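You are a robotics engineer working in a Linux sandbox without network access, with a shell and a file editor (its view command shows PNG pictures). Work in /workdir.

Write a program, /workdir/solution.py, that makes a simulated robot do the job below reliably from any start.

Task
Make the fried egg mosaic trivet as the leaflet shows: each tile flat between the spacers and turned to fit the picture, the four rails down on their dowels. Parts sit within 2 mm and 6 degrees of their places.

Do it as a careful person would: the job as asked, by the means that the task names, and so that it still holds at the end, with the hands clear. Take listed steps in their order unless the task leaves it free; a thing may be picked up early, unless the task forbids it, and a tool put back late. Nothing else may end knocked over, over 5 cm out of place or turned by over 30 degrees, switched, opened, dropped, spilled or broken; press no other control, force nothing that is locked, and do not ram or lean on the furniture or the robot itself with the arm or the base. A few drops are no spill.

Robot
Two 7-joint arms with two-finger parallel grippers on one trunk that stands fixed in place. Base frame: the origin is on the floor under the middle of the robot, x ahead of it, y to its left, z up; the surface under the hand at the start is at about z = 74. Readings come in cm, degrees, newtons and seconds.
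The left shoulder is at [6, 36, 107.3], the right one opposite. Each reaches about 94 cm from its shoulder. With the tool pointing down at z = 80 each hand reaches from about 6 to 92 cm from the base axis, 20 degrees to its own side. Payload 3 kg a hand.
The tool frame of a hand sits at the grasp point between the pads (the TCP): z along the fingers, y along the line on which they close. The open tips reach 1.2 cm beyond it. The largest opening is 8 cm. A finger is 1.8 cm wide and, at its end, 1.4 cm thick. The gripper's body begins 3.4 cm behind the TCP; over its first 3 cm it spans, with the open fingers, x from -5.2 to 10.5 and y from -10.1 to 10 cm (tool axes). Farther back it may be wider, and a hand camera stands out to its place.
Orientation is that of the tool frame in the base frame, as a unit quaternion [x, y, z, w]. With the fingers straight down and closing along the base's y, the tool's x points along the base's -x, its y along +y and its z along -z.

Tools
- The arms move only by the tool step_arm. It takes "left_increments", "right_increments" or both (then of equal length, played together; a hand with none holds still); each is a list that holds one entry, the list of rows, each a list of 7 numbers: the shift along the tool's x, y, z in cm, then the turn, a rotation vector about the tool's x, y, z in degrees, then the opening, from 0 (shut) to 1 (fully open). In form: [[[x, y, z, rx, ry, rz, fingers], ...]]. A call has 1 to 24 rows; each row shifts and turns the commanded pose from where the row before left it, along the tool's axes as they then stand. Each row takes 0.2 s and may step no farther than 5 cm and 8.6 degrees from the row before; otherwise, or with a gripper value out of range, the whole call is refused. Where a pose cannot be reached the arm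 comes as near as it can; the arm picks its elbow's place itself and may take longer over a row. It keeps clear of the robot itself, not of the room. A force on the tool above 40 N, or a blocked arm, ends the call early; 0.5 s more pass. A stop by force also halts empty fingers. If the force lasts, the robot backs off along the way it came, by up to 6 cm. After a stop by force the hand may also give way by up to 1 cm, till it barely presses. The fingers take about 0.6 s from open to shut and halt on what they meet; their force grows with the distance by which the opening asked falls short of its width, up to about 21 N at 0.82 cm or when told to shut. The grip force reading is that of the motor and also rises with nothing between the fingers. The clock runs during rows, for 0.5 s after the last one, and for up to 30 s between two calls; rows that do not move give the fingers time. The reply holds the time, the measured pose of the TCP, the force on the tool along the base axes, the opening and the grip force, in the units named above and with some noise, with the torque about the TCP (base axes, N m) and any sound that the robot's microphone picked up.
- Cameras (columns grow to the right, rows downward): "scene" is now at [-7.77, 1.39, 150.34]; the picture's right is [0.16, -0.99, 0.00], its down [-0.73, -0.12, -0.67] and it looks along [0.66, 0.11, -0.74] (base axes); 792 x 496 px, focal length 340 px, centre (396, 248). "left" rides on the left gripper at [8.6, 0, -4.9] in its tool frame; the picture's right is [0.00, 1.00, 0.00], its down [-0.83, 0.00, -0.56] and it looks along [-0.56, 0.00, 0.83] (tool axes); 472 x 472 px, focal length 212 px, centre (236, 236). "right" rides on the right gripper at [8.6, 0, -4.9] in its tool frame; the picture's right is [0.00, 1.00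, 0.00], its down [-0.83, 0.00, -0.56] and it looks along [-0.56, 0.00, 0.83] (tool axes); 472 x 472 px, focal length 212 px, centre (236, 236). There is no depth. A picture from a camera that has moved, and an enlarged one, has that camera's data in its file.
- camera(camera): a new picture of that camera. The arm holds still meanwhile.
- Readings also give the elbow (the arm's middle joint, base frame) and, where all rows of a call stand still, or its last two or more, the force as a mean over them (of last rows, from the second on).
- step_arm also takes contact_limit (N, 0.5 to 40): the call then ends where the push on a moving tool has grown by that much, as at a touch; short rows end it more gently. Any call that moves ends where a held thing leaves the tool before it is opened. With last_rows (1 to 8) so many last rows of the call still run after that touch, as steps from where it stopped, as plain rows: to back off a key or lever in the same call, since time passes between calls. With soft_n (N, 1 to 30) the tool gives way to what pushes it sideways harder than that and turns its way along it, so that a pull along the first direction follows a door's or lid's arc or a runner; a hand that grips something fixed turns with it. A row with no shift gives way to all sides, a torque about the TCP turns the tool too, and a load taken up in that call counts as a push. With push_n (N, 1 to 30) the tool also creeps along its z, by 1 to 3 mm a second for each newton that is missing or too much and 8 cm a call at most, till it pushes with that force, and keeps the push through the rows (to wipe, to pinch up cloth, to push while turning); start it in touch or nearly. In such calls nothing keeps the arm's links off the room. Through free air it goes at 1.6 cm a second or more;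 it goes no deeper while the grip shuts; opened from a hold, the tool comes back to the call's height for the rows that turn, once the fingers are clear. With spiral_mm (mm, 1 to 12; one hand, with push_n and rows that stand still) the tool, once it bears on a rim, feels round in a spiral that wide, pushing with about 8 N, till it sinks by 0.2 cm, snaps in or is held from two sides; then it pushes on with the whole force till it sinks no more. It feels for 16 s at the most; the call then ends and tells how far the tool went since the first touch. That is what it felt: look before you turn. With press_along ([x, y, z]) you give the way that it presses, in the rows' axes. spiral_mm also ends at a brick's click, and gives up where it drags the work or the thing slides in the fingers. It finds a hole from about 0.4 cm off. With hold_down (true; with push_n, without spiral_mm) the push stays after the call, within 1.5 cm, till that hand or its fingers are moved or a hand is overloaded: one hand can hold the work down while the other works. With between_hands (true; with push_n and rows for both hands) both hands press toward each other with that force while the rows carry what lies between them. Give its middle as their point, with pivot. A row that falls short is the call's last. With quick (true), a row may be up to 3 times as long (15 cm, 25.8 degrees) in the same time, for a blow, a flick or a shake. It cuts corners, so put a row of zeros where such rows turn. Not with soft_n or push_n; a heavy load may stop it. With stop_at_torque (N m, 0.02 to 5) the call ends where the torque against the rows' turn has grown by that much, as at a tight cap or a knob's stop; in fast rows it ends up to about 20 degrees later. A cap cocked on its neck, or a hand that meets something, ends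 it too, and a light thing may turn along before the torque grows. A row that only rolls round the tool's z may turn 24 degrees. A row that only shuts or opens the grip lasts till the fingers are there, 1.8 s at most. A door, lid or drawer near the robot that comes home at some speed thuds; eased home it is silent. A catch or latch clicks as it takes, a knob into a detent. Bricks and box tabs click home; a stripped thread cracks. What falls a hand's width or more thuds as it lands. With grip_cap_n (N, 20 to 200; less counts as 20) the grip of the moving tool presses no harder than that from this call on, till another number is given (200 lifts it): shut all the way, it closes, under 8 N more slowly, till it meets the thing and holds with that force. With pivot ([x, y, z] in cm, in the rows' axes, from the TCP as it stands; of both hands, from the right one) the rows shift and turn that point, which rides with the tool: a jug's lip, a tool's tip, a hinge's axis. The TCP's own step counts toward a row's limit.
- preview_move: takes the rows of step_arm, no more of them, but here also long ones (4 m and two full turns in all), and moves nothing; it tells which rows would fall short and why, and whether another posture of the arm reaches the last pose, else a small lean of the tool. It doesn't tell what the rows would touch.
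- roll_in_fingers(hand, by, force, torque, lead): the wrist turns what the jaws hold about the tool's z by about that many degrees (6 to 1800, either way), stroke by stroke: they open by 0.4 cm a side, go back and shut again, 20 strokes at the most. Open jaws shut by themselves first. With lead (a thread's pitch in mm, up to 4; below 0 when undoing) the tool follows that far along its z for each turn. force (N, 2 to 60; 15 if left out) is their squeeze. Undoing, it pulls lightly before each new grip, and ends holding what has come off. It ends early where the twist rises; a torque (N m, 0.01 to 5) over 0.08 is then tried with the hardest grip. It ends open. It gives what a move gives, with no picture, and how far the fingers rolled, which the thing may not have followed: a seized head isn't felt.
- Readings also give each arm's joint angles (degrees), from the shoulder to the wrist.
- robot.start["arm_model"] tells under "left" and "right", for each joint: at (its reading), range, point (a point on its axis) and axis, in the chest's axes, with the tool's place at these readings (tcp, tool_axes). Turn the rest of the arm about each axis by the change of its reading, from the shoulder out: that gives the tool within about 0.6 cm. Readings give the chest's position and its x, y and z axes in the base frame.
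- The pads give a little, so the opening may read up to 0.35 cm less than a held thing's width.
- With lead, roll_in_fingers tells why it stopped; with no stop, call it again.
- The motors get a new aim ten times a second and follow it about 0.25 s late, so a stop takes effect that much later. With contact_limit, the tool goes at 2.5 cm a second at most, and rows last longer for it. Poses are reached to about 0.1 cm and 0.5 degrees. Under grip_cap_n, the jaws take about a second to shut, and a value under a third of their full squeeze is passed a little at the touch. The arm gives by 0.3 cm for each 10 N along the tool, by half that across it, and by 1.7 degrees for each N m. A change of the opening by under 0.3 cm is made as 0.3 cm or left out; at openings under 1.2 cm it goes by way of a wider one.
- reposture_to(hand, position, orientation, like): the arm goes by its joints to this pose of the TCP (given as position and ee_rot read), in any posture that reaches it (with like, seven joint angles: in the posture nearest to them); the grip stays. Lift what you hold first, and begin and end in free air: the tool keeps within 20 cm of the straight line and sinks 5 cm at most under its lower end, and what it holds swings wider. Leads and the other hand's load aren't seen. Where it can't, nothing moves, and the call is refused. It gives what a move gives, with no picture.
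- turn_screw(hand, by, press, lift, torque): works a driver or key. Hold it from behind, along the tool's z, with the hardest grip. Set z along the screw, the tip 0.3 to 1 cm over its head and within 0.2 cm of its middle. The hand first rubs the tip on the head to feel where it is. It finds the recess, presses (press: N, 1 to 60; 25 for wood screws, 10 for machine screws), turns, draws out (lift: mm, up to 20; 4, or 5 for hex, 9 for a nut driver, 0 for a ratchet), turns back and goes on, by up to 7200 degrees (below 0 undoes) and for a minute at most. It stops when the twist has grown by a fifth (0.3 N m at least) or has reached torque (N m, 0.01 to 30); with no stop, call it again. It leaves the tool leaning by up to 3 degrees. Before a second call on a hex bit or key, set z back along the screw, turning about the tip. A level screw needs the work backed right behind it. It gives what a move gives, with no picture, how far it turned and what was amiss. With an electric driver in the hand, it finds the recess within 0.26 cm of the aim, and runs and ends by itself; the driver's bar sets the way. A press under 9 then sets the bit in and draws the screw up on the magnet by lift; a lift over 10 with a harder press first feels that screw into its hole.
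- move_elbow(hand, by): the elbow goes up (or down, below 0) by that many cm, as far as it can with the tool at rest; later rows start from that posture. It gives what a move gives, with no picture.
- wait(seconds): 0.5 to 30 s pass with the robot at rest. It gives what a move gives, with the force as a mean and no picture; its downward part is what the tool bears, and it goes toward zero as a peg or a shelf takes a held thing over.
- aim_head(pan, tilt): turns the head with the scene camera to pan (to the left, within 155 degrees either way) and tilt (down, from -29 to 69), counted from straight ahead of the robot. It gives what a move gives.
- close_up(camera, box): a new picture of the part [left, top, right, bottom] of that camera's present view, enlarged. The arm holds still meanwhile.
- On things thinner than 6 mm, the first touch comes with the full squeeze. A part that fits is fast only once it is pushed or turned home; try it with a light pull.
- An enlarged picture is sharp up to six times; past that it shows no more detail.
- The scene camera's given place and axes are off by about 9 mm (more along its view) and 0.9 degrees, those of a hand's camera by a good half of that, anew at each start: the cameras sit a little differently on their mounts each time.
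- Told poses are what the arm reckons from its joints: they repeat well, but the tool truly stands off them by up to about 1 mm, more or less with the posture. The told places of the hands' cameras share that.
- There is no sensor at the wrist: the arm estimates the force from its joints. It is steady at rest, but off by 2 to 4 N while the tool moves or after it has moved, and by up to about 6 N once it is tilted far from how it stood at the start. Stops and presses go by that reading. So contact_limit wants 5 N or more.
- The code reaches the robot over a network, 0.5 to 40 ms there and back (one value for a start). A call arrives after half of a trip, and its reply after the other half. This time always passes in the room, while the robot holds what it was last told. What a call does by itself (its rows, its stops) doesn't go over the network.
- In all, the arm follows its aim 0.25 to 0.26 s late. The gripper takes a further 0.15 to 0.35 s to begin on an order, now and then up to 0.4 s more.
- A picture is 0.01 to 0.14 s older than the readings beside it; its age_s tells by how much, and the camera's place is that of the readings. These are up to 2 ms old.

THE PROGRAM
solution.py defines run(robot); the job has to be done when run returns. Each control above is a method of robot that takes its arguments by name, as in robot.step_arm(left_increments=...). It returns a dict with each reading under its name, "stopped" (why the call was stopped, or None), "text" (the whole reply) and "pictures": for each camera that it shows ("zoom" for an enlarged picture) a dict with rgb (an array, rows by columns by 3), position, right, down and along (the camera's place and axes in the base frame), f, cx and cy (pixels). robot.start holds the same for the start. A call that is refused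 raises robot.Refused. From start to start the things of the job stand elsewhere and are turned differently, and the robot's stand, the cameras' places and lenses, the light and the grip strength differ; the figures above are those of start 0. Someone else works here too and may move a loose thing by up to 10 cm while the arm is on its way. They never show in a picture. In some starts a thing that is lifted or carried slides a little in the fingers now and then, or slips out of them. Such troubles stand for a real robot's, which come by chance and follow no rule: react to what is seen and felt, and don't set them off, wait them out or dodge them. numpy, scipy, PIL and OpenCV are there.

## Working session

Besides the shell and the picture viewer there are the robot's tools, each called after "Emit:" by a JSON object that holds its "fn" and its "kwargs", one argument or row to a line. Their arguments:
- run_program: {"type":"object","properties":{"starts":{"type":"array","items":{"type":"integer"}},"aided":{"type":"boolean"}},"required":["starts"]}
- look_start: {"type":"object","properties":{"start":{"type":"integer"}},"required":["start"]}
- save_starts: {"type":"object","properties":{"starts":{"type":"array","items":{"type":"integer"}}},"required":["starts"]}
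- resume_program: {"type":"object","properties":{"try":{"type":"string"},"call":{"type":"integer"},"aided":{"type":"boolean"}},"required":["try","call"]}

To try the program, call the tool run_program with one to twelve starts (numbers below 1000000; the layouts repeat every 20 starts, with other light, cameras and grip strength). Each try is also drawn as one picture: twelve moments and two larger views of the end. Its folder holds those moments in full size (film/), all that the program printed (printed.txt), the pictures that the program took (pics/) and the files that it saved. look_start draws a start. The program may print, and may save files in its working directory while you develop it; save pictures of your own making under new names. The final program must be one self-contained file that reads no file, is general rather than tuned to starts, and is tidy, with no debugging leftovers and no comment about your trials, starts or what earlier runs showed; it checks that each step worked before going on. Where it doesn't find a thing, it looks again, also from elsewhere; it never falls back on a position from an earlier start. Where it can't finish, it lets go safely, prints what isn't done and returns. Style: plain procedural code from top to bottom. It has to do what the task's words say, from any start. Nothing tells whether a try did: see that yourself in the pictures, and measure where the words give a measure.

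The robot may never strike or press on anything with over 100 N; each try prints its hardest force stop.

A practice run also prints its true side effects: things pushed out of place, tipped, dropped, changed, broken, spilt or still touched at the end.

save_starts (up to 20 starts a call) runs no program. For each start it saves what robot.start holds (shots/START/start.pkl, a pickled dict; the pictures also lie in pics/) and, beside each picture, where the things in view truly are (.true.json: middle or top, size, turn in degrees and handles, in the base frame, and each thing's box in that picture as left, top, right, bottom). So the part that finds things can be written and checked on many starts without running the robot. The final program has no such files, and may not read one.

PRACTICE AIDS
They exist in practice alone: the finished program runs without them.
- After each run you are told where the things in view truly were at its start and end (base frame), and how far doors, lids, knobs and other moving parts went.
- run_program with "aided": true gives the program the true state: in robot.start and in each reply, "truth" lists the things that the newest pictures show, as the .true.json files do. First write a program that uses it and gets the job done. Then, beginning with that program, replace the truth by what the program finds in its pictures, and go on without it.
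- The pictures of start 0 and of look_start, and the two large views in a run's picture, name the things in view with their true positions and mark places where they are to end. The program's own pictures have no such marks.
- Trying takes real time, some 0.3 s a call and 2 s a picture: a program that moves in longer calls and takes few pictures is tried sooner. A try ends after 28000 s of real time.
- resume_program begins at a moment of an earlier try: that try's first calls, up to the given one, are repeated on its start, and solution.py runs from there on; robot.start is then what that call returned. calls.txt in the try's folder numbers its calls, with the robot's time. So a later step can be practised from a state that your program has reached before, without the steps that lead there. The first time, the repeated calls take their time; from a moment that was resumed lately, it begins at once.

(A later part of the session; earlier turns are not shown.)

```bash
cd /workdir && cat src/c_arms.py src/d_look.py
```

```text
# ---------------------------------------------------------------- what the arms can do

def shoulder_of(hand):
    return SHOULDER * (1, SIDE[hand], 1) - (0, 0, PLATE_Z_GUESS)


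def azimuth(hand, point):
    ahead, aside = point[:2] - shoulder_of(hand)[:2]
    return np.degrees(np.arctan2(aside, ahead))


def middle_yaw(hand, point):
    """The tool's yaw at this point when the wrist is in the middle of its range."""
    return azimuth(hand, point) + SIDE[hand] * ROLL_MIDDLE


def stance_of(hand, tool):
    """A tool pose as x, y, z, lean about x and y, and the yaw within the wrist's range."""
    lean = np.cross(tool[:3, 2], (0, 0, 1))
    lean *= tilt_of(tool) / (np.linalg.norm(lean) + 1e-12)
    yaw = yaw_of(pose_of((0, 0, 0), -lean) @ tool @ POINTING_DOWN)
    middle = middle_yaw(hand, tool[:3, 3])
    return np.r_[tool[:3, 3], lean[:2], middle + wrap(yaw - middle)]


def tool_of(stance):
    return pose_of(stance[:3], (*stance[3:5], 0)) @ pose_at(yaw=stance[5]) @ POINTING_DOWN


def upright(point, yaw):
    return pose_at(*point, yaw) @ POINTING_DOWN


def spare_reach(hand, tool):
    wrist = tool[:3, 3] - WRIST_BEHIND_TCP * tool[:3, 2] - shoulder_of(hand)
    along = wrist @ tool[:3, 2]
    return WRIST_REACH - np.hypot(along, np.linalg.norm(wrist - along * tool[:3, 2]) - WRIST_BESIDE_TCP)


def spare_roll(hand, tool):
    return ROLL_HALF_RANGE - abs(stance_of(hand, tool)[5] - middle_yaw(hand, tool[:3, 3]))


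def leaflet_room(job, points):
    """The least distance of these points from the leaflet."""
    ahead, aside, height = apply(inverse(job["leaflet"]), points).T
    in_front = height * np.sin(LEAFLET_LEAN) - ahead * np.cos(LEAFLET_LEAN)
    return np.maximum(in_front, np.abs(aside) - LEAFLET_HALF).min()


def setbacks_at(job, hand, pose):
    """A cost for each time that something has gone wrong for this hand at this pose."""
    return 4 * sum(np.abs(pose - other).max() < 0.3 for other in job[hand]["setbacks"])


def strain(job, hand, tool):
    """How near this pose is to the arm's limits and to the things around; infinite beyond them."""
    reach = spare_reach(hand, tool)
    if reach < 1.0:
        return np.inf
    roll = spare_roll(hand, tool) - tilt_of(tool)
    hull = apply(tool, HAND_HULL)
    room = leaflet_room(job, hull)
    if roll < 8 or room < 0.3 or hull[:, 2].min() < RAIL[2] + 0.2:
        return np.inf
    return 3 * ramp(reach, 6, 1) + 3 * ramp(roll, 35, 8) + 6 * ramp(room, 2.0, 0.3) + setbacks_at(job, hand, tool)


def tip_height(tool, opening):
    """The height of the lowest corner of the fingertips."""
    half = opening / 2 + FINGER_THICK
    return apply(tool, grid_of((-FINGER_HALF_WIDTH, FINGER_HALF_WIDTH), (-half, half), TIP))[..., 2].min()


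# ---------------------------------------------------------------- moving

def tool_pose(job, hand):
    pose = np.eye(4)
    pose[:3, :3] = Rotation.from_quat(job["now"][f"{hand}_ee_rot"]).as_matrix()
    pose[:3, 3] = job["now"][f"{hand}_position"]
    return raised(pose, -job[hand]["plate_z"])


def rows_through(job, hand, poses):
    poses = [tool_pose(job, hand), *poses]
    return [[*map(float, six_of(inverse(a) @ b)), job[hand]["opening"] / FULL_OPENING]
            for a, b in zip(poses, poses[1:])]


def steer(job, hand, poses, **options):
    """Go through the poses, one a row, and tell whether nothing stopped the hand."""
    rows = rows_through(job, hand, poses)
    for first in range(0, len(rows), 24):
        job["now"] = job["robot"].step_arm(**{f"{hand}_increments": [rows[first:first + 24]]}, **options)
        if job["now"]["stopped"]:
            return False
    return True


def line(hand, start, goal, pace=4.0, turn_pace=8.0):
    """Poses from start to goal, at most pace apart, that keep the wrist within its range."""
    a, b = stance_of(hand, start), stance_of(hand, goal)
    turn = np.linalg.norm((b - a)[3:5]) + abs(b[5] - a[5])
    count = int(max(1, np.ceil(np.linalg.norm((b - a)[:3]) / pace), np.ceil(turn / turn_pace)))
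    return [tool_of(a + (b - a) * (n + 1) / count) for n in range(count)]


def shift(job, hand, goal, pace=4.0, **options):
    return steer(job, hand, line(hand, tool_pose(job, hand), goal, pace), **options)


def travel(job, hand, goal, load=np.zeros((0, 3)), pace=4.0):
    """Go to the goal, drawing back from the leaflet to turn; load holds points of a held part."""
    def room(tool):
        return leaflet_room(job, apply(tool, np.vstack([HAND_HULL, load])))

    start = tool_pose(job, hand)
    least = min(room(start), room(goal), 1.5) - 0.1
    for back in range(0, 22, 3):
        corners = [start, pose_at(-back) @ start, pose_at(-back) @ goal, goal] if back else [start, goal]
        poses = [pose for a, b in zip(corners, corners[1:]) for pose in line(hand, a, b, pace)]
        if min(map(room, poses)) > least:
            break
    if not steer(job, hand, poses + [goal]):
        return False
    miss = six_of(inverse(goal) @ tool_pose(job, hand))
    return np.linalg.norm(miss[:3]) < 1.0 and np.linalg.norm(miss[3:]) < 4.0


def rise_to(job, hand, z):
    """Lift the TCP straight up to at least this height."""
    tool = tool_pose(job, hand)
    return tool[2, 3] > z - 0.3 or shift(job, hand, raised(tool, z - tool[2, 3]), 1.5)


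def set_fingers(job, hand, opening):
    job[hand]["opening"] = float(np.clip(opening, 0, FULL_OPENING))
    steer(job, hand, [tool_pose(job, hand)])


def is_reachable(job, hand, poses):
    """Ask the robot whether the hand can go through these poses."""
    poses = [tool_pose(job, hand), *poses]
    way = [pose for a, b in zip(poses, poses[1:]) for pose in line(hand, a, b, 40.0, 80.0)]
    reply = job["robot"].preview_move(**{f"{hand}_increments": [rows_through(job, hand, way)[:24]]})
    return "short" not in reply["text"]


def park(job, hand):
    """Take the hand high up and out to its own side."""
    rise_to(job, hand, LOOK_HEIGHT)
    tool = tool_pose(job, hand)
    goal = upright((42, 40 * SIDE[hand], 28), 0)
    if apart(tool, goal) > 2:
        travel(job, hand, raised(pose_at(*(goal - tool)[:2, 3] * 0.2) @ tool, max(0, 20 - tool[2, 3])))
        travel(job, hand, goal)


def make_way_for(job, hand):
    for other in HANDS:
        if other != hand:
            park(job, other)
    rise_to(job, hand, LOOK_HEIGHT)

# ---------------------------------------------------------------- looking

def hand_view(job, hand, picture):
    arm = job[hand]
    blockers = hand_boxes(tool_pose(job, hand), job["now"][f"{hand}_width"])
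    return view_of(picture, arm["plate_z"], arm["mount"], arm["tint"], blockers)


def look(job, hand):
    return hand_view(job, hand, job["robot"].camera(camera=hand)["pictures"][hand])


def look_closely(job, hand, view, points):
    """An enlarged picture of the part of the view that shows these points."""
    size = min(view["rgb"].shape[:2])
    pixels = project(view, points)[0].clip(0, size)
    low, high = pixels.min(0), pixels.max(0)
    half = np.clip((high - low).max() / 2 + 10, size / 12, size / 2)
    centre = np.clip((low + high) / 2, half, size - half)
    box = [float(value) for value in (*(centre - half), *(centre + half))]
    return hand_view(job, hand, job["robot"].close_up(camera=hand, box=box)["pictures"]["zoom"])


def filled_slots(job):
    return [slot for step in job["steps"] for slot in step if slot["filled"]]


def search_base(job, view):
    """The base's pose in a picture, wherever it stands now, or None."""
    def fit(guess):
        return fit_base(view, guess, filled_slots(job), (2, 2, 2, 2, 2, 4),
                        (1.4, 1.0, 0.7, 0.4, 0.25, 0.15, 0.1))

    pose, share = fit(job["base"])
    if share < 0.8:
        others = [fit(guess) for guess in spot_bases(view, job["base"][:2, 3], (28, 28))]
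        pose, share = max([(pose, share)] + others, key=lambda result: result[1])
    return pose if share > 0.68 else None


def track_base(job, view):
    """The base's exact pose in a picture if it is still where it was, else None."""
    pose, share = fit_base(view, job["base"], filled_slots(job), (0.3, 0.3, 0.1, 0.3, 0.3, 1.0),
                           (0.7, 0.4, 0.25, 0.15, 0.1))
    if share < 0.68:
        return None
    job["base"] = levelled(pose, 0.0)
    return pose


def locate_base(job, view):
    """The base's exact pose in a picture, even if it has been moved, or None."""
    pose = track_base(job, view)
    if pose is None:
        pose = search_base(job, view)
    if pose is not None:
        job["base"] = levelled(pose, 0.0)
    return pose


def same_pose(kind, a, b, distance, angle):
    period = 180 if kind == "rail" else 360
    return (np.linalg.norm((a - b)[:3, 3]) < distance
            and abs(wrap(yaw_of(a) - yaw_of(b), period)) < angle)


def overlap(a, b, share):
    """Whether the middle of one part lies within this share of the other's size from its middle."""
    return any(outside_by(apply(inverse(one["pose"]), other["pose"][:3, 3]), SIZE[one["kind"]][:2] * share) < 0
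               for one, other in ((a, b), (b, a)))


def lies_on_mat(part):
    return abs(part["pose"][2, 3] - MAT_Z - SIZE[part["kind"]][2]) < 0.3 and tilt_of(part["pose"]) < 4


def share_in_sight(view, kind, pose):
    return in_sight(view, apply(pose, PART_EDGES[kind][:, :3])).mean()


def confirm_part(view, kind, guess, known):
    """A part on the mat as fitted to the picture, or None if the picture does not show it there."""
    pose, share = fit_part([view], kind, guess, (0.5, 0.5, 0.03, 0.1, 0.1, 6), (0.6, 0.35, 0.2, 0.12))
    face = face_match(view, kind, pose)
    stayed = known and same_pose(kind, pose, guess, 0.5, 5)
    if share < (0.72 if kind == "rail" else 0.5) or face < (0.45 if stayed else 0.75):
        return None
    return {"kind": kind, "pose": pose, "score": share + face}


def update_loose_parts(job, view, centre, half):
    """Bring the list of the parts on the mat up to date within a square of a picture."""
    def judged(kind, pose, least):
        inside = outside_by(pose[:2, 3] - centre, half) < 0
        clear = not any(overlap({"kind": kind, "pose": pose}, stray, 1.3) for stray in strays)
        return inside and clear and share_in_sight(view, kind, pose) > least

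    strays = [part for part in job["loose"] if not lies_on_mat(part)]
    seen = [confirm_part(view, part["kind"], part["pose"], True) for part in job["loose"]
            if judged(part["kind"], part["pose"], 0.5)]
    for kind in SIZE:
        plan = plan_view(view, centre, [half + SIZE[kind][0] / 2 + 1.5] * 2, MAT_Z + SIZE[kind][2], PLAN_STEP)
        plan["wood"] *= outside_by(apply(inverse(job["base"]), plan["points"]), PLATE_HALF) > 0.2
        for pose in spot_parts(plan, kind, 0.55):
            beside_base = outside_by(apply(inverse(job["base"]), pose[:3, 3]), PLATE_HALF) > 0.5
            if beside_base and leaflet_room(job, [pose[:3, 3]]) > 0 and judged(kind, pose, 0.7):
                seen.append(confirm_part(view, kind, pose, False))
    unseen = [part for part in job["loose"] if not judged(part["kind"], part["pose"], 0.9)]
    job["loose"] = []
    for part in sorted(filter(None, seen), key=lambda part: -part["score"]) + unseen:
        if not lies_on_mat(part) or not any(overlap(other, part, 0.7) for other in job["loose"] if lies_on_mat(other)):
            job["loose"].append(part)


def fit_freely(views, kind, guess):
    """A part that may lie at any height and slant, with a score for how well the pictures show it."""
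    pose, share = fit_part(views, kind, guess, (1, 1, 1, 12, 12, 10), (0.7, 0.5, 0.35, 0.25, 0.15, 0.1))
    return {"kind": kind, "pose": pose, "score": share * face_match(views[-1], kind, pose), "views": views}


def spot_stray(job, hand, view, kind, centre):
    """The part of this kind near centre that is on no list, whatever it lies on, or None."""
    known = [part["pose"] for part in job["loose"] if part["kind"] == kind]
    known += [job["base"] @ slot["local"] for slot in filled_slots(job) if slot["kind"] == kind]

    def is_new(pose):
        return not any(same_pose(kind, pose, other, 0.6, 8) for other in known)

    found = []
    for under in (MAT_Z, -0.3, 0.5, 1.0):
        plan = plan_view(view, centre, [8 + SIZE[kind][0] / 2] * 2, under + SIZE[kind][2], PLAN_STEP)
        found += [fit_freely([view], kind, pose) for pose in spot_parts(plan, kind, 0.45)[:12] if is_new(pose)]
    found = sorted((part for part in found if is_new(part["pose"])), key=lambda part: -part["score"])
    for part in found[:3]:
        close = look_closely(job, hand, view, top_points(kind, part["pose"]))
        part = fit_freely([close], kind, part["pose"])
        if part["score"] > 0.45 and is_new(part["pose"]) and -0.5 < part["pose"][2, 3] - MAT_Z - SIZE[kind][2] < 3.5:
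            return part
    return None


def within_reach(hand, point, reach=72.0):
    """The point, drawn toward the shoulder if it is farther from it than reach."""
    away = np.r_[point[:2] - shoulder_of(hand)[:2], 0]
    return point - away * max(0.0, 1 - reach / np.linalg.norm(away))


def look_down_on(job, hand, centre, height, turn=0.0):
    """Take the empty hand over a point for a picture, and follow the base in it."""
    make_way_for(job, hand)
    job[hand]["opening"] = FULL_OPENING
    spot = within_reach(hand, np.r_[centre, height], 75.0)
    rise_to(job, hand, min(height, 12.0))
    travel(job, hand, upright(spot, azimuth(hand, spot) + turn * SIDE[hand]))
    view = look(job, hand)
    near_base = np.hypot(*(centre - job["base"][:2, 3])) < 16
    return view, locate_base(job, view) if near_base else None


def find_stray(job, hand, kind, centre):
    """Look from several sides for a part that has fallen near centre, and put it on the list."""
    for turn in (0, -60, 50):
        view, _ = look_down_on(job, hand, centre, 16.0 if kind == "rail" else 11.0, turn)
        part = spot_stray(job, hand, view, kind, centre)
        if part is not None:
            job["loose"].append(part)
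            return part
    return None


def missing_parts(job, kind):
    wanted = [slot for step in job["steps"] for slot in step if slot["kind"] == kind and not slot["filled"]]
    return len(wanted) - sum(part["kind"] == kind for part in job["loose"])


def search_mat(job, kind, turn):
    """Look all over the mat and the base, from a new side, until no part of this kind is missing."""
    stands = [(hand, x, y * SIDE[hand]) for x, y in ((-3, 20), (-10, 2), (0, 34), (8, 4)) for hand in HANDS]
    for hand, x, y in stands:
        centre = job["base"][:2, 3] + (x, y)
        view, _ = look_down_on(job, hand, centre, 22.0, turn)
        update_loose_parts(job, view, centre, 20)
        if missing_parts(job, kind) <= 0:
            return
    for hand, x, y in [(hand, x, y * SIDE[hand]) for hand in HANDS for x, y in ((-6, 6), (6, 6), (0, 20))]:
        centre = job["base"][:2, 3] + (x, y)
        part = spot_stray(job, hand, look_down_on(job, hand, centre, 14.0, turn)[0], kind, centre)
        job["loose"] += [part] if part else []
        if missing_parts(job, kind) <= 0:
            return


# ---------------------------------------------------------------- getting ready

def find_base(job):
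    """Find the base roughly with the head's camera, looking around if need be."""
    robot, picture = job["robot"], job["now"]["pictures"]["scene"]
    for pan in (None, 0, 25, -25):
        if pan is not None:
            for hand in HANDS:
                park(job, hand)
            robot.aim_head(pan=pan, tilt=48)
            picture = robot.camera(camera="scene")["pictures"]["scene"]
        tint = mat_tint(picture)
        guesses = [] if tint is None else spot_bases(view_of(picture, PLATE_Z_GUESS, tint=tint), (62, 0), (38, 50))
        if guesses:
            job["base"], job["mat"] = guesses[0], guesses[0] @ pose_at(MAT_SHIFT)
            job["leaflet"] = pose_at(PLATE_HALF + 7, 0, TABLE_Z) @ levelled(guesses[0], 0.0)
            return True
    return False


def survey_poses(job, hand):
    """Poses that show the hand's side of the mat, its middle, and the base from several sides."""
    centre, side = job["base"][:3, 3], SIDE[hand]
    facing = azimuth(hand, centre)
    stands = [(-4, 18, 24, 0), (-7, 2, 24, 0), (0, 0, 16, facing + 45 * side), (0, 0, 15, facing - 50 * side),
              (-2, 0, 18, facing), (0, 0, 20, facing + 20 * side), (0, 0, 20, facing - 30 * side)]
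    return [upright(within_reach(hand, centre + (x, y * side, z)), yaw) for x, y, z, yaw in stands]


def feel_plate(job, hand):
    """Touch the floor of a cell with shut fingers; its height by this arm, or None."""
    cell = apply(job["base"], (-PITCH / 2, SIDE[hand] * PITCH / 2, 0))
    above = upright(cell + (0, 0, TIP + 2.0), yaw_of(job["base"]))
    job[hand]["opening"] = 0.0
    if not travel(job, hand, raised(above, 3)) or not shift(job, hand, raised(above, -1.2), 0.3, contact_limit=TOUCH_N):
        rise_to(job, hand, tool_pose(job, hand)[2, 3] + 0.7)
    touched = not shift(job, hand, raised(tool_pose(job, hand), -3.0), 0.07, contact_limit=TOUCH_N)
    height = tool_pose(job, hand)[2, 3] - TIP
    rise_to(job, hand, height + LOOK_HEIGHT)
    return height if touched else None


def survey(job, hand):
    """Calibrate the hand's camera and height on the base; the pictures taken, or None."""
    arm, views, sightings = job[hand], [], []
    make_way_for(job, hand)
    for pose in survey_poses(job, hand):
        travel(job, hand, pose)
        picture = job["robot"].camera(camera=hand)["pictures"][hand]
        if not views and mat_tint(picture) is not None:
            arm["tint"] = mat_tint(picture)
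        views.append(hand_view(job, hand, picture))
        base = search_base(job, views[-1])
        if base is None:
            continue
        sighting = (views[-1]["told"], inverse(views[-1]["camera"]) @ base)
        mount, base, error = solve_mount(sightings + [sighting], levelled(base, 0.0))
        if error > 2.5:
            sightings = []
            continue
        sightings.append(sighting)
        arm["mount"], job["base"] = mount, base
        if len(sightings) >= 4:
            break
    height = feel_plate(job, hand) if len(sightings) >= 3 else None
    if height is None:
        return None
    near = look(job, hand)
    base = track_base(job, near)
    if base is None:
        return None
    sightings += [(near["told"], inverse(near["camera"]) @ base)] * 2
    arm["plate_z"] += height
    arm["mount"], job["base"], _ = solve_mount([(raised(told, -height), seen) for told, seen in sightings], job["base"])
    for view in views:
        view["camera"] = raised(view["told"], -height) @ arm["mount"]
    return views


def get_ready(job):
    """Find the base, the leaflet and the loose parts, and calibrate both hands."""
    if not find_base(job):
        return False
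    views = []
    for hand in reversed(HANDS):
        taken = survey(job, hand) or survey(job, hand)
        if not taken:
            return False
        views += taken[:2]
    leaflet = spot_leaflet(views, job["base"])
    if leaflet is not None:
        job["leaflet"] = leaflet
    for view in views:
        update_loose_parts(job, view, np.array([job["base"][0, 3], view["camera"][1, 3]]), 22)
    return True
```

```bash
cd /workdir && cat src/e_plan.py
```

```text
# ---------------------------------------------------------------- planning

def opening_for(kind):
    return SIZE[kind][1] + 2 * FINGER_GAP


def grips_for(kind, for_slot):
    """Poses of the tool in a part's frame, with their costs.

    A grip for a slot is shallow, since the fingers are too thick to go between two tiles.
    """
    rail = kind == "rail"
    offsets = np.arange(-7.5, 7.6, 1.5) if rail else (0.0, -0.7, 0.7)
    pitches = (0, -10, 10, -20, 20) if not for_slot else (0, -10, 10) if rail else (0,)
    rolls = (0, -6, 6, -10, 10, -13, 13) if rail and not for_slot else (0,)
    grips = []
    for turn, offset, pitch, roll in product(range(0, 360, 180 if rail else 90), offsets, pitches, rolls):
        dip = (FINGER_HALF_WIDTH * abs(pitch) + (opening_for(kind) / 2 + FINGER_THICK) * abs(roll)) / 57.3
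        cost = abs(offset) * (0.5 if rail else 1.5) + 0.3 * abs(pitch) + 0.3 * abs(roll)
        depths = {GRIP_DEPTH[kind]: 0} if for_slot else {SIZE[kind][2] - 0.2 - dip: 0}
        if not for_slot and not pitch and not roll:
            depths.update({GRIP_DEPTH[kind]: 1, 0.25: 6})
        for depth, weakness in depths.items():
            tip = pose_at(yaw=turn) @ pose_of((offset, 0, -depth), (roll, pitch, 0))
            grips.append((tip @ pose_at(z=TIP) @ POINTING_DOWN, cost + weakness))
    return grips


def top_points(kind, pose):
    length, width = SIZE[kind][:2]
    return apply(pose, grid_of(np.linspace(-length / 2, length / 2, int(length / 0.5) + 2),
                               np.linspace(-width / 2, width / 2, int(width / 0.5) + 2)).reshape(-1, 3))


def dowel_points(base):
    ring = circle_samples((0, 0, DOWEL_HEIGHT), DOWEL_RADIUS, "any", np.arange(8) * np.pi / 4)[:, :3]
    return apply(base, (DOWELS[:, None] + ring).reshape(-1, 3))


def obstacles(job, but=None):
    """Points on the tops of everything on the mat except one part."""
    span = np.linspace(-PLATE_HALF, PLATE_HALF, 36)
    spacers = grid_of(np.arange(-2, 3) * PITCH, np.linspace(-2, 2, 33) * PITCH, SPACER_PROFILE[-1, 1])
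    base = [grid.reshape(-1, 3) for grid in (grid_of(span, span), spacers, spacers[..., [1, 0, 2]])]
    points = [apply(job["base"], np.vstack(base)), dowel_points(job["base"])]
    points += [top_points(slot["kind"], job["base"] @ slot["local"]) for slot in filled_slots(job)]
    points += [top_points(part["kind"], part["pose"]) for part in job["loose"] if part is not but]
    return np.vstack(points)


def finger_room(tool, opening, points):
    """The least distance from the two fingers of the points that stand above their tips."""
    local = apply(inverse(tool), points)
    local = local[local[:, 2] < TIP + 0.1]
    local[:, 1] = np.abs(local[:, 1]) - (opening + FINGER_THICK) / 2
    return outside_by(local, np.array([FINGER_HALF_WIDTH, FINGER_THICK / 2])).min(initial=9.0)


def crowding(tool, kind, points):
    room = finger_room(tool, opening_for(kind), points)
    if room < 0.25 or tip_height(tool, opening_for(kind)) < MAT_Z + 0.1:
        return np.inf
    return 4 * ramp(room, 0.8, 0.25)


def pick_costs(job, hand, part, grips, move=np.eye(4)):
    """For each grip, what it costs to take the part with it, if need be after a move."""
    pose, points = move @ part["pose"], obstacles(job, part)
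    points = points[np.linalg.norm(points - pose[:3, 3], axis=1) < SIZE[part["kind"]][0] / 2 + 6]
    costs = np.array([cost + strain(job, hand, pose @ grip) for grip, cost in grips])
    for n in np.flatnonzero(np.isfinite(costs)):
        costs[n] += crowding(pose @ grips[n][0], part["kind"], points)
    return costs + 0.03 * apart(pose, tool_pose(job, hand))


def slot_costs(job, hand, slot, local, grips):
    """For each grip, what it costs to set a part down at this pose on the base with it."""
    dowels = dowel_points(job["base"])
    others = [top_points(other["kind"], job["base"] @ other["local"]) for other in filled_slots(job)]
    costs = []
    for grip, _ in grips:
        tool, width = job["base"] @ local @ grip, SIZE[slot["kind"]][1]
        on_dowel = slot["kind"] != "rail" and finger_room(tool, width + 0.3, dowels) < 0.2
        on_tile = bool(others) and finger_room(tool, width + 0.1, np.vstack(others)) < 0
        costs.append(strain(job, hand, tool) + 8 * on_dowel + 1.5 * on_tile)
    return np.array(costs)


def ways_in(slot):
    """The poses on the base in which a part fills the slot; a rail fits either way round."""
    return [slot["local"] @ pose_at(yaw=turn) for turn in ((0, 180) if slot["kind"] == "rail" else (0,))]


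def cheapest_reachable(job, plans):
    for plan in sorted(plans, key=lambda plan: plan["cost"])[:12]:
        pick, put = plan["part"]["pose"] @ plan["grip"], plan["goal"] @ plan["grip"]
        make_way_for(job, plan["hand"])
        if is_reachable(job, plan["hand"], [raised(pick, LOOK_HEIGHT), pick, raised(put, 2), put]):
            return plan
    return None


def plan_direct(job, parts, slots):
    """The best way to bring a loose part into one of the slots with one grip, or None."""
    kind = slots[0]["kind"]
    grips, plans = grips_for(kind, True), []
    for hand in HANDS:
        takes = [(part, pick_costs(job, hand, part, grips)) for part in parts]
        puts = [(slot, local, slot_costs(job, hand, slot, local, grips))
                for slot in slots for local in ways_in(slot)]
        for (part, take), (slot, local, put) in product(takes, puts):
            costs = take + put
            plans += [{"hand": hand, "part": part, "grip": grips[n][0], "slot": slot, "local": local,
                       "goal": job["base"] @ local, "cost": costs[n]}
                      for n in np.argsort(costs)[:2] if np.isfinite(costs[n])]
    return cheapest_reachable(job, plans)


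def is_on_mat(job, kind, pose):
    points = top_points(kind, pose)
    return (outside_by(apply(inverse(job["mat"]), points), MAT_HALF).max() < 0
            and leaflet_room(job, points * (1, 1, 0) + (0, 0, MAT_Z)) > 1.5)


def free_places(job, kind, but=None):
    """Poses on the mat beside the base with room for a part and the fingers."""
    points = obstacles(job, but)
    places = []
    for x, y, yaw in product((-14, -10, -6, -2, 2), (-26, -21, -16, -8, 0, 8, 16, 21, 26), range(0, 360, 45)):
        pose = job["base"] @ pose_at(x, y, MAT_Z + SIZE[kind][2], yaw)
        half = SIZE[kind][:2] / 2 + ((1.5, 3.0) if kind == "rail" else (2.4, 2.4))
        if is_on_mat(job, kind, pose) and outside_by(apply(inverse(pose), points), half).min() > 0:
            places.append(pose)
    return places


def plan_relay(job, parts, slots):
    """The best way to bring a loose part to a place from which a hand can fit it, or None."""
    kind = slots[0]["kind"]
    firm, shallow = grips_for(kind, False), grips_for(kind, True)
    puts = {hand: np.min([slot_costs(job, hand, slot, local, shallow)
                          for slot in slots for local in ways_in(slot)], 0) for hand in HANDS}
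    onward = []
    for place in free_places(job, kind):
        costs = [cost + put + strain(job, hand, place @ grip) for hand in HANDS
                 for (grip, cost), put in zip(shallow, puts[hand]) if np.isfinite(put)]
        onward.append((min(costs, default=np.inf) + 0.05 * apart(place, job["base"]), place))
    onward = sorted((entry for entry in onward if np.isfinite(entry[0])), key=lambda entry: entry[0])
    plans = []
    for hand, part in product(HANDS, parts):
        takes = pick_costs(job, hand, part, firm)
        for n in [n for n in np.argsort(takes)[:6] if np.isfinite(takes[n])]:
            costs = [takes[n] + later + strain(job, hand, place @ firm[n][0]) + 0.05 * apart(place, part["pose"])
                     for later, place in onward]
            if np.isfinite(min(costs, default=np.inf)):
                plans.append({"hand": hand, "part": part, "grip": firm[n][0], "slot": None,
                              "goal": onward[np.argmin(costs)][1], "cost": min(costs)})
    return cheapest_reachable(job, plans)


def best_touch(job, hand, poses):
    """The cost and the tool's pose, in a part's frame, for touching its middle at all these poses."""
    here = stance_of(hand, tool_pose(job, hand))[5]
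    touches = []
    for yaw, pitch in product(range(0, 360, 90), (0, -10, 10, -20, 20)):
        touch = pose_at(yaw=yaw) @ pose_of((0, 0, 0), (0, pitch, 0)) @ pose_at(z=TIP) @ POINTING_DOWN
        touch = raised(touch, -tip_height(touch, 0.0))
        turn = abs(stance_of(hand, poses[0] @ touch)[5] - here)
        cost = max(strain(job, hand, pose @ touch) for pose in poses)
        touches.append((cost + 0.6 * abs(pitch) + 0.03 * turn, touch))
    return min(touches, key=lambda entry: entry[0])


def plan_clearing(job, parts):
    """The best way to slide a part that cannot be gripped to where it can, or None.

    A rail goes mostly lengthwise, since it would tip over sideways.
    """
    plans = []
    for part in parts:
        kind, start = part["kind"], levelled(part["pose"], part["pose"][2, 3])
        grips = [(grip, cost) for grip, cost in grips_for(kind, False) if cost < 7]
        points = obstacles(job, part)
        points = apply(inverse(start), points[points[:, 2] > start[2, 3] - SIZE[kind][2] + 0.4])

        def clearance(way):
            return outside_by(points - way, SIZE[kind][:2] / 2).min(initial=9.0)

        headings = (0, 30, 150, 180, 210, 330) if kind == "rail" else range(0, 360, 45)
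        for heading, length in product(headings, (1.5, 3, 5, 8, 12)):
            way = apply(pose_at(yaw=heading), (length, 0, 0))
            goal = start @ pose_at(*way)
            if min(clearance(way * share) for share in np.linspace(0, 1, 13)) < min(clearance(0), 0.5) - 0.1:
                continue
            if not is_on_mat(job, kind, goal):
                continue
            move = goal @ inverse(start)
            costs = {hand: best_touch(job, hand, [start, goal])[0] for hand in HANDS}
            hand = min(costs, key=costs.get)
            cost = costs[hand] + 0.3 * length + setbacks_at(job, hand, goal)
            if np.isfinite(cost):
                cost += min(pick_costs(job, other, part, grips, move).min() for other in HANDS)
            if np.isfinite(cost):
                plans.append({"hand": hand, "part": part, "move": move, "cost": cost})
    return min(plans, key=lambda plan: plan["cost"], default=None)
```

```bash
cd /workdir && cat src/f_work.py; cat hooks.py build.py
```

```text
# ---------------------------------------------------------------- taking and setting down

def is_holding(job, hand, kind):
    return job[hand]["opening"] == 0 and abs(job["now"][f"{hand}_width"] - SIZE[kind][1] + 0.1) < 0.35


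def underside(kind, pose):
    return pose @ pose_at(z=-SIZE[kind][2])


def sight_part(job, hand, part):
    """Look at a part from just above its grip; the part as it lies now, or None if it is gone."""
    kind, view = part["kind"], look(job, hand)
    update_loose_parts(job, view, part["pose"][:2, 3], 9)
    now = next((other for other in job["loose"] if other["kind"] == kind
                and same_pose(kind, other["pose"], part["pose"], 1.5, 15)), None)
    if now is not None and not lies_on_mat(now):
        close = look_closely(job, hand, view, top_points(kind, now["pose"]))
        now.update(fit_freely(now["views"][-1:] + [close], kind, now["pose"]))
        if now["score"] < 0.35:
            job["loose"] = [other for other in job["loose"] if other is not now]
            return None
    return now


def take(job, plan):
    """Grip the planned part where it lies now; tell whether the hand holds it."""
    hand, kind, planned = plan["hand"], plan["part"]["kind"], plan["part"]["pose"]
    job[hand]["opening"] = opening_for(kind)
    if not travel(job, hand, raised(planned @ plan["grip"], LOOK_HEIGHT)):
        return False
    part = sight_part(job, hand, plan["part"])
    if part is None:
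        return False
    pose = levelled(part["pose"], MAT_Z + SIZE[kind][2]) if lies_on_mat(part) else part["pose"]
    half_turns = round(wrap(yaw_of(planned) - yaw_of(pose)) / 180)
    tool = pose @ pose_at(yaw=180 * half_turns) @ plan["grip"]
    if finger_room(tool, opening_for(kind), obstacles(job, part)) < 0.1:
        return False
    if not (shift(job, hand, tool @ pose_at(z=-2.0)) and shift(job, hand, tool, 0.3, contact_limit=2 * TOUCH_N)):
        return False
    set_fingers(job, hand, SIZE[kind][1] + 0.3)
    set_fingers(job, hand, 0.0)
    if not is_holding(job, hand, kind):
        set_fingers(job, hand, opening_for(kind) + 1)
        return False
    job["loose"] = [other for other in job["loose"] if other is not part]
    return True


def carry(job, plan):
    """Lift the held part and bring it over its goal; tell whether it got there."""
    hand, kind = plan["hand"], plan["part"]["kind"]
    load = top_points(kind, inverse(plan["grip"]))
    tool = tool_pose(job, hand)
    lowest = apply(tool, load)[:, 2].min() - SIZE[kind][2]
    over = raised(plan["goal"], CARRY_Z + SIZE[kind][2] - plan["goal"][2, 3])
    return (shift(job, hand, raised(tool, max(CARRY_Z - lowest, 0.5)), 1.0)
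            and travel(job, hand, over @ plan["grip"], load, 2.5) and is_holding(job, hand, kind))


def sight_held(job, plan):
    """The poses of the held part and of the base from one place, each None if not made out."""
    hand, kind = plan["hand"], plan["part"]["kind"]
    tool, view = tool_pose(job, hand), look(job, hand)
    points = top_points(kind, tool @ inverse(plan["grip"]))
    close = view if kind == "rail" else look_closely(job, hand, view, points)
    held, share = fit_held(close, kind, tool, plan["grip"])
    base = track_base(job, without(view, kind, held))
    return held if share > 0.6 and face_match(close, kind, held) > 0.3 else None, base


def let_go(job, hand, kind):
    shift(job, hand, raised(tool_pose(job, hand), 0.08))
    set_fingers(job, hand, SIZE[kind][1] + 0.7)
    rise_to(job, hand, tool_pose(job, hand)[2, 3] + LOOK_HEIGHT)


def set_aside(job, plan):
    """Set the held part down on the mat at the plan's goal; tell whether it got there."""
    hand, kind = plan["hand"], plan["part"]["kind"]
    tool = plan["goal"] @ plan["grip"]
    if shift(job, hand, raised(tool, 0.8), 0.4, contact_limit=2 * TOUCH_N):
        shift(job, hand, raised(tool, -0.6), 0.1, contact_limit=TOUCH_N)
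    if not is_holding(job, hand, kind):
        return False
    let_go(job, hand, kind)
    job["loose"].append({"kind": kind, "pose": plan["goal"]})
    return True


def put_back(job, plan):
    """Lay a held part that cannot go on down again where it came from, or else on a free place."""
    hand, part = plan["hand"], plan["part"]
    places = [part["pose"]] if lies_on_mat(part) else []
    places += sorted(free_places(job, part["kind"]), key=lambda place: apart(place, tool_pose(job, hand)))
    places = [place for place in places if np.isfinite(strain(job, hand, place @ plan["grip"]))]
    plan["goal"] = places[0] if places else part["pose"]
    carry(job, plan)
    return is_holding(job, hand, part["kind"]) and set_aside(job, plan)


# ---------------------------------------------------------------- fitting parts into their slots

def lower_into_slot(job, plan, seated):
    """Lower the tool toward the pose at which its part is home; tell whether the part has entered."""
    hand, kind = plan["hand"], plan["part"]["kind"]

    def height():
        return tool_pose(job, hand)[2, 3] - seated[2, 3]

    if shift(job, hand, raised(seated, 1.4), 1.0, contact_limit=2 * TOUCH_N):
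        shift(job, hand, raised(seated, -0.3), 0.1, contact_limit=TOUCH_N)
    note("down", kind=kind, depth=TIP - plan["grip"][2, 3], left=height(), miss=six_of(inverse(seated) @ tool_pose(job, hand)))
    if kind != "rail":
        return height() < max(0.6, TIP - plan["grip"][2, 3] + 0.35)
    if 0.85 < height() < RAIL[2] + 0.2 and is_holding(job, hand, kind):
        steer(job, hand, [tool_pose(job, hand)] * 2, push_n=PRESS_N[0], spiral_mm=3)
        note("spiral", left=height())
    return height() < 0.85


def insert(job, plan):
    """Line the held part up with its slot by sight and let it go there; tell whether it entered."""
    hand, kind = plan["hand"], plan["part"]["kind"]
    level_enough = 1.2 if kind == "rail" else 2.5
    for _ in range(5):
        held, base = sight_held(job, plan)
        if held is None or base is None:
            return False
        tool = tool_pose(job, hand)
        plan["grip"] = inverse(held) @ tool
        seat, bottom = underside(kind, base @ plan["local"]), underside(kind, held)
        slant = tilt_of(held) if kind != "rail" else abs(np.degrees(held[2, 0]))
        if slant < level_enough:
            bottom = levelled(bottom, bottom[2, 3])
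        seated = levelled(seat, seat[2, 3]) @ inverse(bottom) @ tool
        if apart(seat, bottom) < 0.5 and slant < level_enough:
            entered = lower_into_slot(job, plan, seated)
            if not is_holding(job, hand, kind):
                return False
            if entered:
                let_go(job, hand, kind)
                return True
            rise_to(job, hand, seated[2, 3] + CARRY_Z)
        if not shift(job, hand, raised(seated, CARRY_Z), 1.0):
            return False
    return False


def hover_over(job, hand, pose):
    """Bring the open hand over a part on the base to look at it."""
    cost, touch = best_touch(job, hand, [pose])
    rise_to(job, hand, LOOK_HEIGHT + 1)
    job[hand]["opening"] = FULL_OPENING / 2
    return np.isfinite(cost) and travel(job, hand, raised(pose @ touch, LOOK_HEIGHT - 0.5))


def touch_part(job, hand, poses, force):
    """Set shut fingers on the middle of a part at the first pose; tell whether they bear on it."""
    cost, touch = best_touch(job, hand, poses)
    tool = poses[0] @ touch
    job[hand]["opening"] = 0.0
    if not np.isfinite(cost) or not travel(job, hand, raised(tool, 4.0)):
        return False
    return not (shift(job, hand, raised(tool, 1.0), 0.5, contact_limit=force)
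                and shift(job, hand, raised(tool, -0.7), 0.1, contact_limit=force))


def slide_part(job, hand, start, goal):
    """Press shut fingers on a part and slide it from one level pose to another."""
    if touch_part(job, hand, [start, goal], TOUCH_N):
        tool = tool_pose(job, hand)
        end = goal @ inverse(start) @ tool
        way = line(hand, tool, end, max(0.08, apart(start, goal) / 19), 1.5)[:20]
        steer(job, hand, way + [end] * 4, push_n=TOUCH_N + 1)
        note("slid", z=tip_height(tool_pose(job, hand), 0), F=np.array(job["now"][hand + "_force"]))
    rise_to(job, hand, LOOK_HEIGHT + 1)


def sight_slot(job, hand, slot):
    """The pose of the part at a slot, in the slot's frame, or None if none is made out."""
    view = look(job, hand)
    base = locate_base(job, view)
    if base is None:
        return None
    kind, seat = slot["kind"], base @ slot["local"]
    close = view if kind == "rail" else look_closely(job, hand, view, top_points(kind, seat))
    pose, share = fit_part([close], kind, seat, (0.4, 0.4, 0.3, 5, 5, 5), (0.5, 0.3, 0.2, 0.12, 0.08))
    note("slot", name=slot["name"], off=six_of(inverse(seat) @ pose), share=share, face=face_match(close, kind, pose))
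    return inverse(seat) @ pose if share > 0.5 and face_match(close, kind, pose) > 0.4 else None


def is_within(offset, distance, turn, tilt):
    return apart(offset, np.eye(4)) < distance and abs(yaw_of(offset)) < turn and tilt_of(offset) < tilt


def press_home(job, hand, slot):
    """Press a rail down on its dowels; tell whether the fingers feel it lie on the plate."""
    for force in PRESS_N:
        touched = touch_part(job, hand, [job["base"] @ slot["local"]], force)
        height = tip_height(tool_pose(job, hand), 0.0) - RAIL[2]
        note("pressed", height=height, touched=touched)
        rise_to(job, hand, LOOK_HEIGHT + 1)
        if touched and abs(height) < 0.25:
            return True
    return False


def settle(job, hand, slot):
    """Check that a part sits in its slot, and help it in if it nearly does."""
    for _ in range(4):
        offset = sight_slot(job, hand, slot)
        if offset is None:
            return False
        if slot["kind"] == "rail":
            return is_within(offset, 0.4, 1.5, 10) and press_home(job, hand, slot)
        if is_within(offset, 0.2, 4, 2.5) and offset[2, 3] < 0.22:
            return True
        if not is_within(offset, 1.0, 20, 18):
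            return False
        seat = job["base"] @ slot["local"]
        top = (seat @ offset)[2, 3]
        slide_part(job, hand, levelled(seat @ offset, top), levelled(seat, top))
        hover_over(job, hand, seat)
    return False


# ---------------------------------------------------------------- the job

def deliver(job, plan):
    """Bring the held part to its goal; tell whether it lies there."""
    if not carry(job, plan):
        return False
    if plan["slot"] is None:
        return set_aside(job, plan)
    plan["slot"]["filled"] = insert(job, plan) and settle(job, plan["hand"], plan["slot"])
    return plan["slot"]["filled"]


def recover(job, plan, slots):
    """After a failed delivery: lay the part down if it is still held, else find where it fell."""
    hand, kind = plan["hand"], plan["part"]["kind"]
    if is_holding(job, hand, kind):
        job[hand]["setbacks"].append(plan["goal"] @ plan["grip"])
        if put_back(job, plan):
            look_down_on(job, hand, job["base"][:2, 3], 18.0)
            return
    part = find_stray(job, hand, kind, (tool_pose(job, hand) @ inverse(plan["grip"]))[:2, 3])
    for slot in slots if part else ():
        near = any(is_within(inverse(job["base"] @ local) @ part["pose"], 0.7, 12, 18) for local in ways_in(slot))
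        if near and hover_over(job, hand, job["base"] @ slot["local"]) and settle(job, hand, slot):
            slot["filled"] = True
            job["loose"] = [other for other in job["loose"] if other is not part]


def look_again_for(job, hand, part):
    """Find a part again that is not where it was."""
    centre = part["pose"][:2, 3]
    if not lies_on_mat(part):
        job["loose"] = [other for other in job["loose"] if other is not part]
        find_stray(job, hand, part["kind"], centre)
    else:
        update_loose_parts(job, look_down_on(job, hand, centre, 20.0)[0], centre, 16)


def clear_part(job, plan):
    """Slide a part out from where the fingers have no room beside it."""
    hand, part = plan["hand"], plan["part"]
    make_way_for(job, hand)
    start = levelled(part["pose"], part["pose"][2, 3])
    slide_part(job, hand, start, plan["move"] @ start)
    job[hand]["setbacks"].append(plan["move"] @ start)
    part["pose"] = plan["move"] @ part["pose"]
    look_again_for(job, hand, part)


def do_step(job, step):
    """Fill the slots of one step of the leaflet; tell whether all are filled."""
    kind, search_turns = step[0]["kind"], [-40, 30, -80]
    for _ in range(3 * len(step) + 10):
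        slots = [slot for slot in step if not slot["filled"]]
        if not slots:
            return True
        parts = [part for part in job["loose"] if part["kind"] == kind]
        parts = [part for part in parts if not lies_on_mat(part)] or parts
        plan = plan_direct(job, parts, slots) or plan_relay(job, parts, slots) or plan_clearing(job, parts)
        if plan is None:
            if not search_turns:
                return False
            search_mat(job, kind, search_turns.pop(0))
        elif "move" in plan:
            clear_part(job, plan)
        elif not take(job, plan):
            job[plan["hand"]]["setbacks"].append(plan["part"]["pose"] @ plan["grip"])
            look_again_for(job, plan["hand"], plan["part"])
        elif not deliver(job, plan):
            recover(job, plan, slots)
    return False


def review(job):
    """Look over the whole base, and more closely at each filled slot that does not look right."""
    hand = min(HANDS, key=lambda hand: apart(tool_pose(job, hand), job["base"]))
    view, base = look_down_on(job, hand, job["base"][:2, 3], 14.0)
    for slot in filled_slots(job) if base is not None else ():
        seat = base @ slot["local"]
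        pose, share = fit_part([view], slot["kind"], seat, (0.2, 0.2, 0.05, 1, 1, 3), (0.3, 0.2, 0.12))
        face = face_match(view, slot["kind"], pose)
        if share < 0.4 or face < 0.4 or not is_within(inverse(seat) @ pose, 0.3, 5, 6):
            note("doubt", name=slot["name"], off=six_of(inverse(seat) @ pose), share=share, face=face)
            if hover_over(job, hand, seat):
                slot["filled"] = settle(job, hand, slot)


def open_slots(job):
    return [slot for step in job["steps"] for slot in step if not slot["filled"]]


def run(robot):
    job = {"robot": robot, "now": robot.start, "steps": leaflet_steps(), "loose": [],
           "leaflet": pose_at(110, 0, TABLE_Z)}
    for hand in HANDS:
        job[hand] = {"plate_z": PLATE_Z_GUESS, "mount": np.eye(4), "tint": (1.0, 1.0, 1.0),
                     "opening": FULL_OPENING, "setbacks": []}
    if get_ready(job):
        for _ in range(2 * len(job["steps"])):
            unfinished = [step for step in job["steps"] if not all(slot["filled"] for slot in step)]
            if not unfinished or not do_step(job, unfinished[0]):
                break
            review(job)
    for hand in HANDS:
        park(job, hand)
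    missing = [slot["name"] for slot in open_slots(job)]
    print(f"Not done: {len(missing)} from {missing[0]}" if missing else "The trivet is finished.")

# ======== development hooks ========
import pickle as _pk, time as _tm, traceback as _tb
_LOG=open('log.txt','w'); _J={}; _PICS=[]; _N=[0]
def _f(v):
    if isinstance(v,np.ndarray):
        if v.shape==(4,4): v=six_of(v)
        return '['+' '.join(f'{x:.2f}' for x in v.ravel())+']'
    if isinstance(v,(float,np.floating)): return f'{v:.2f}'
    if isinstance(v,(tuple,list)): return '('+', '.join(map(_f,v))+')'
    if isinstance(v,dict): return '{'+', '.join(f'{k}:{_f(x)}' for k,x in v.items() if k in('kind','pose','name','hand','part','slot','cost','goal'))+'}'
    return str(v)
def note(tag,**k):
    j=_J.get('job'); t=j['now'].get('time_s',0) if j else 0
    _LOG.write(f'{_N[0]:4d} {t:6.1f} {tag} '+' '.join(f'{a}={_f(b)}' for a,b in k.items())+'\n'); _LOG.flush()
class _Robot:
    def __init__(s,r): s._r=r; s.start=r.start; s.Refused=r.Refused
    def __getattr__(s,name):
        fn=getattr(s._r,name)
        def call(**k):
            r=fn(**k); _N[0]+=1
            if r.get('stopped'):
                h='left' if 'left_increments' in k else 'right'
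                note('STOP',why=r['stopped'][8:75],at=np.array(r.get(h+'_position',[0])),F=np.array(r.get(h+'_force',[0])),w=r.get(h+'_width'))
            if name=='preview_move' and 'short' in r['text']: note('preview',text=r['text'][:200])
            if 'sound' in r.get('text','') or 'heard' in r.get('text',''): note('sound',text=[l for l in r['text'].split('\n') if 'sound' in l or 'heard' in l][0][:150])
            if 'truth' in r and r['truth'] and name in('camera','close_up'): _J['truth']=r['truth']
            return r
        return call
def _trace(name,show=lambda a,r:{'r':r}):
    fn=globals().get(name)
    if fn is None: return
    def w(*a,**k):
        if a and isinstance(a[0],dict) and 'robot' in a[0]: _J['job']=a[0]
        r=fn(*a,**k); d=show(a,r)
        if d is not None: note(name,**d)
        return r
    globals()[name]=w
_hv=hand_view
def hand_view(job,hand,picture):
    v=_hv(job,hand,picture); v['n']=_N[0]
    _PICS.append(dict(n=_N[0],hand=hand,jpg=cv2.imencode('.png',picture['rgb'])[1],pic={k:x for k,x in picture.items() if k!='rgb'},arm=dict(job[hand]),tool=tool_pose(job,hand),width=job['now'][hand+'_width'],base=job['base'],filled=[s['name'] for s in filled_slots(job)],loose=list(job['loose']),leaflet=job['leaflet'],truth=_J.get('truth')))
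    return v
_fp=fit_part; _FITS=[]
def fit_part(views,kind,guess,spread,reaches):
    r=_fp(views,kind,guess,spread,reaches); _FITS.append(dict(n=views[-1].get('n'),kind=kind,guess=guess,pose=r[0],share=r[1],spread=spread)); return r
_fh=fit_held
def fit_held(view,kind,tool,grip):
    r=_fh(view,kind,tool,grip); _FITS.append(dict(n=view.get('n'),kind=kind,guess=tool@inverse(grip),pose=r[0],share=r[1],spread=(0.3,))); return r
def job_from(robot,run,n):
    P,F=_pk.load(open(f'/workdir/runs/{run}/dbg.pkl','rb'))
    job={"robot": robot, "now": robot.start, "steps": leaflet_steps(), "loose": []}
    for p in P:
        if p['n']>n: break
        job[p['hand']]=dict(p['arm'],setbacks=[]); job['base']=p['base']; job['leaflet']=p['leaflet']; job['loose']=p['loose']; filled=p['filled']
    job['mat']=P[0]['base']@pose_at(MAT_SHIFT)
    for st in job['steps']:
        for s in st: s['filled']=s['name'] in filled
    _J['job']=job; return job
_fb=fit_base
def fit_base(view,guess,*a,**k):
    r=_fb(view,guess,*a,**k); _FITS.append(dict(n=view.get('n'),kind='base',guess=guess,pose=r[0],share=r[1])); return r
def _last(kind):
    f=[f for f in _FITS if (f['kind']=='base')==(kind=='base')][-1]; return (inverse(f['guess'])@f['pose'],f['share'])
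def _plan(a,r):
    if r is None: return {'r':None}
    return dict(hand=r['hand'],to=r['slot']['name'] if r['slot'] else r['goal'],part=r['part']['pose'][:2,3],grip=r['grip']@POINTING_DOWN,cost=r['cost'])
_trace('find_base',lambda a,r:dict(r=r,base=a[0].get('base')))
_trace('survey',lambda a,r:dict(hand=a[1],n=r and len(r),mount=a[0][a[1]]['mount'],z=a[0][a[1]]['plate_z'],base=a[0]['base']))
_trace('get_ready',lambda a,r:dict(r=r,leaflet=a[0]['leaflet'],kinds=''.join(sorted(p['kind'][0] for p in a[0]['loose']))))
_trace('plan_direct',_plan); _trace('plan_relay',_plan)
_trace('plan_clearing',lambda a,r:dict(r=r and (r['hand'],r['part']['pose'],r['move'][:2,3],r['cost']))); _trace('put_back'); _trace('search_mat',lambda a,r:dict(kind=a[1],missing=missing_parts(a[0],a[1]))); _trace('search_base',lambda a,r:dict(r=r) if filled_slots(a[0]) else None)
for _n in ('take','carry','insert','travel','settle'): _trace(_n,lambda a,r:None if r else dict(r=r))
_trace('sight_part',lambda a,r:dict(r=None if r is None else inverse(a[2]['pose'])@r['pose']))
_trace('sight_held',lambda a,r:dict(ok=[x is not None for x in r],held=_last('part'),base=_last('base')))
_run=run
def run(robot):
    t0=_tm.time()
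    try: (globals().get('experiment') or _run)(_Robot(robot))
    except Exception: note('EXC',tb=_tb.format_exc()); print(_tb.format_exc()[-600:])
    finally:
        note('end',real=_tm.time()-t0); _pk.dump((_PICS,_FITS),open('dbg.pkl','wb'))
_trace('spot_stray',lambda a,r:dict(centre=a[4],r=r and r['pose'],score=r and r['score'],truth=[(t['name'][0],t['centre'],t['yaw'],t['tilt']) for t in _J.get('truth') or [] if a[3] in t['name'] and np.hypot(*(np.array(t['centre'][:2])-a[4]))<7]))

import random as _rd, os as _os
_INJ=float(open('/workdir/inject.txt').read()) if _os.path.exists('/workdir/inject.txt') else 0
_steer=steer; _carry=carry
def steer(job,hand,poses,**o):
    if _J.get('drop') and len(poses)>3 and not o:
        kind=_J.pop('drop'); rows=rows_through(job,hand,poses)
        near=[i for i,p in enumerate(poses) if apart(p,job['base'])<(17 if kind=='rail' else 13)] or [0]
        k=max(0,_rd.choice(near)-2); job[hand]['opening']=SIZE[kind][1]+.5
        rows=[r[:6]+[job[hand]['opening']/8 if i>=k else 0] for i,r in enumerate(rows[:k+3])]
        for f in range(0,len(rows),24): job['now']=job['robot'].step_arm(**{hand+'_increments':[rows[f:f+24]]})
        note('INJECT',at=(inverse(job['base'])@tool_pose(job,hand))[:2,3]); return False
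    return _steer(job,hand,poses,**o)
_sh=shift
def shift(job,hand,goal,pace=4.0,**o): return _steer(job,hand,line(hand,tool_pose(job,hand),goal,pace),**o)
def carry(job,plan):
    if _rd.random()<_INJ*(1.6 if plan['part']['kind']=='rail' else 1) and lies_on_mat(plan['part']): _J['drop']=plan['part']['kind']
    r=_carry(job,plan); _J.pop('drop',None); return r
import glob,sys
src=''.join(open(f).read() for f in sorted(glob.glob('/workdir/src/*.py')))
if 'final' not in sys.argv:
    for f in sys.argv[1:]: src+='\n'+open(f).read()
    src+=open('/workdir/hooks.py').read()
open('/workdir/solution.py','w').write(src); compile(src,'solution.py','exec'); print(len(src.split('\n')),'lines')
```

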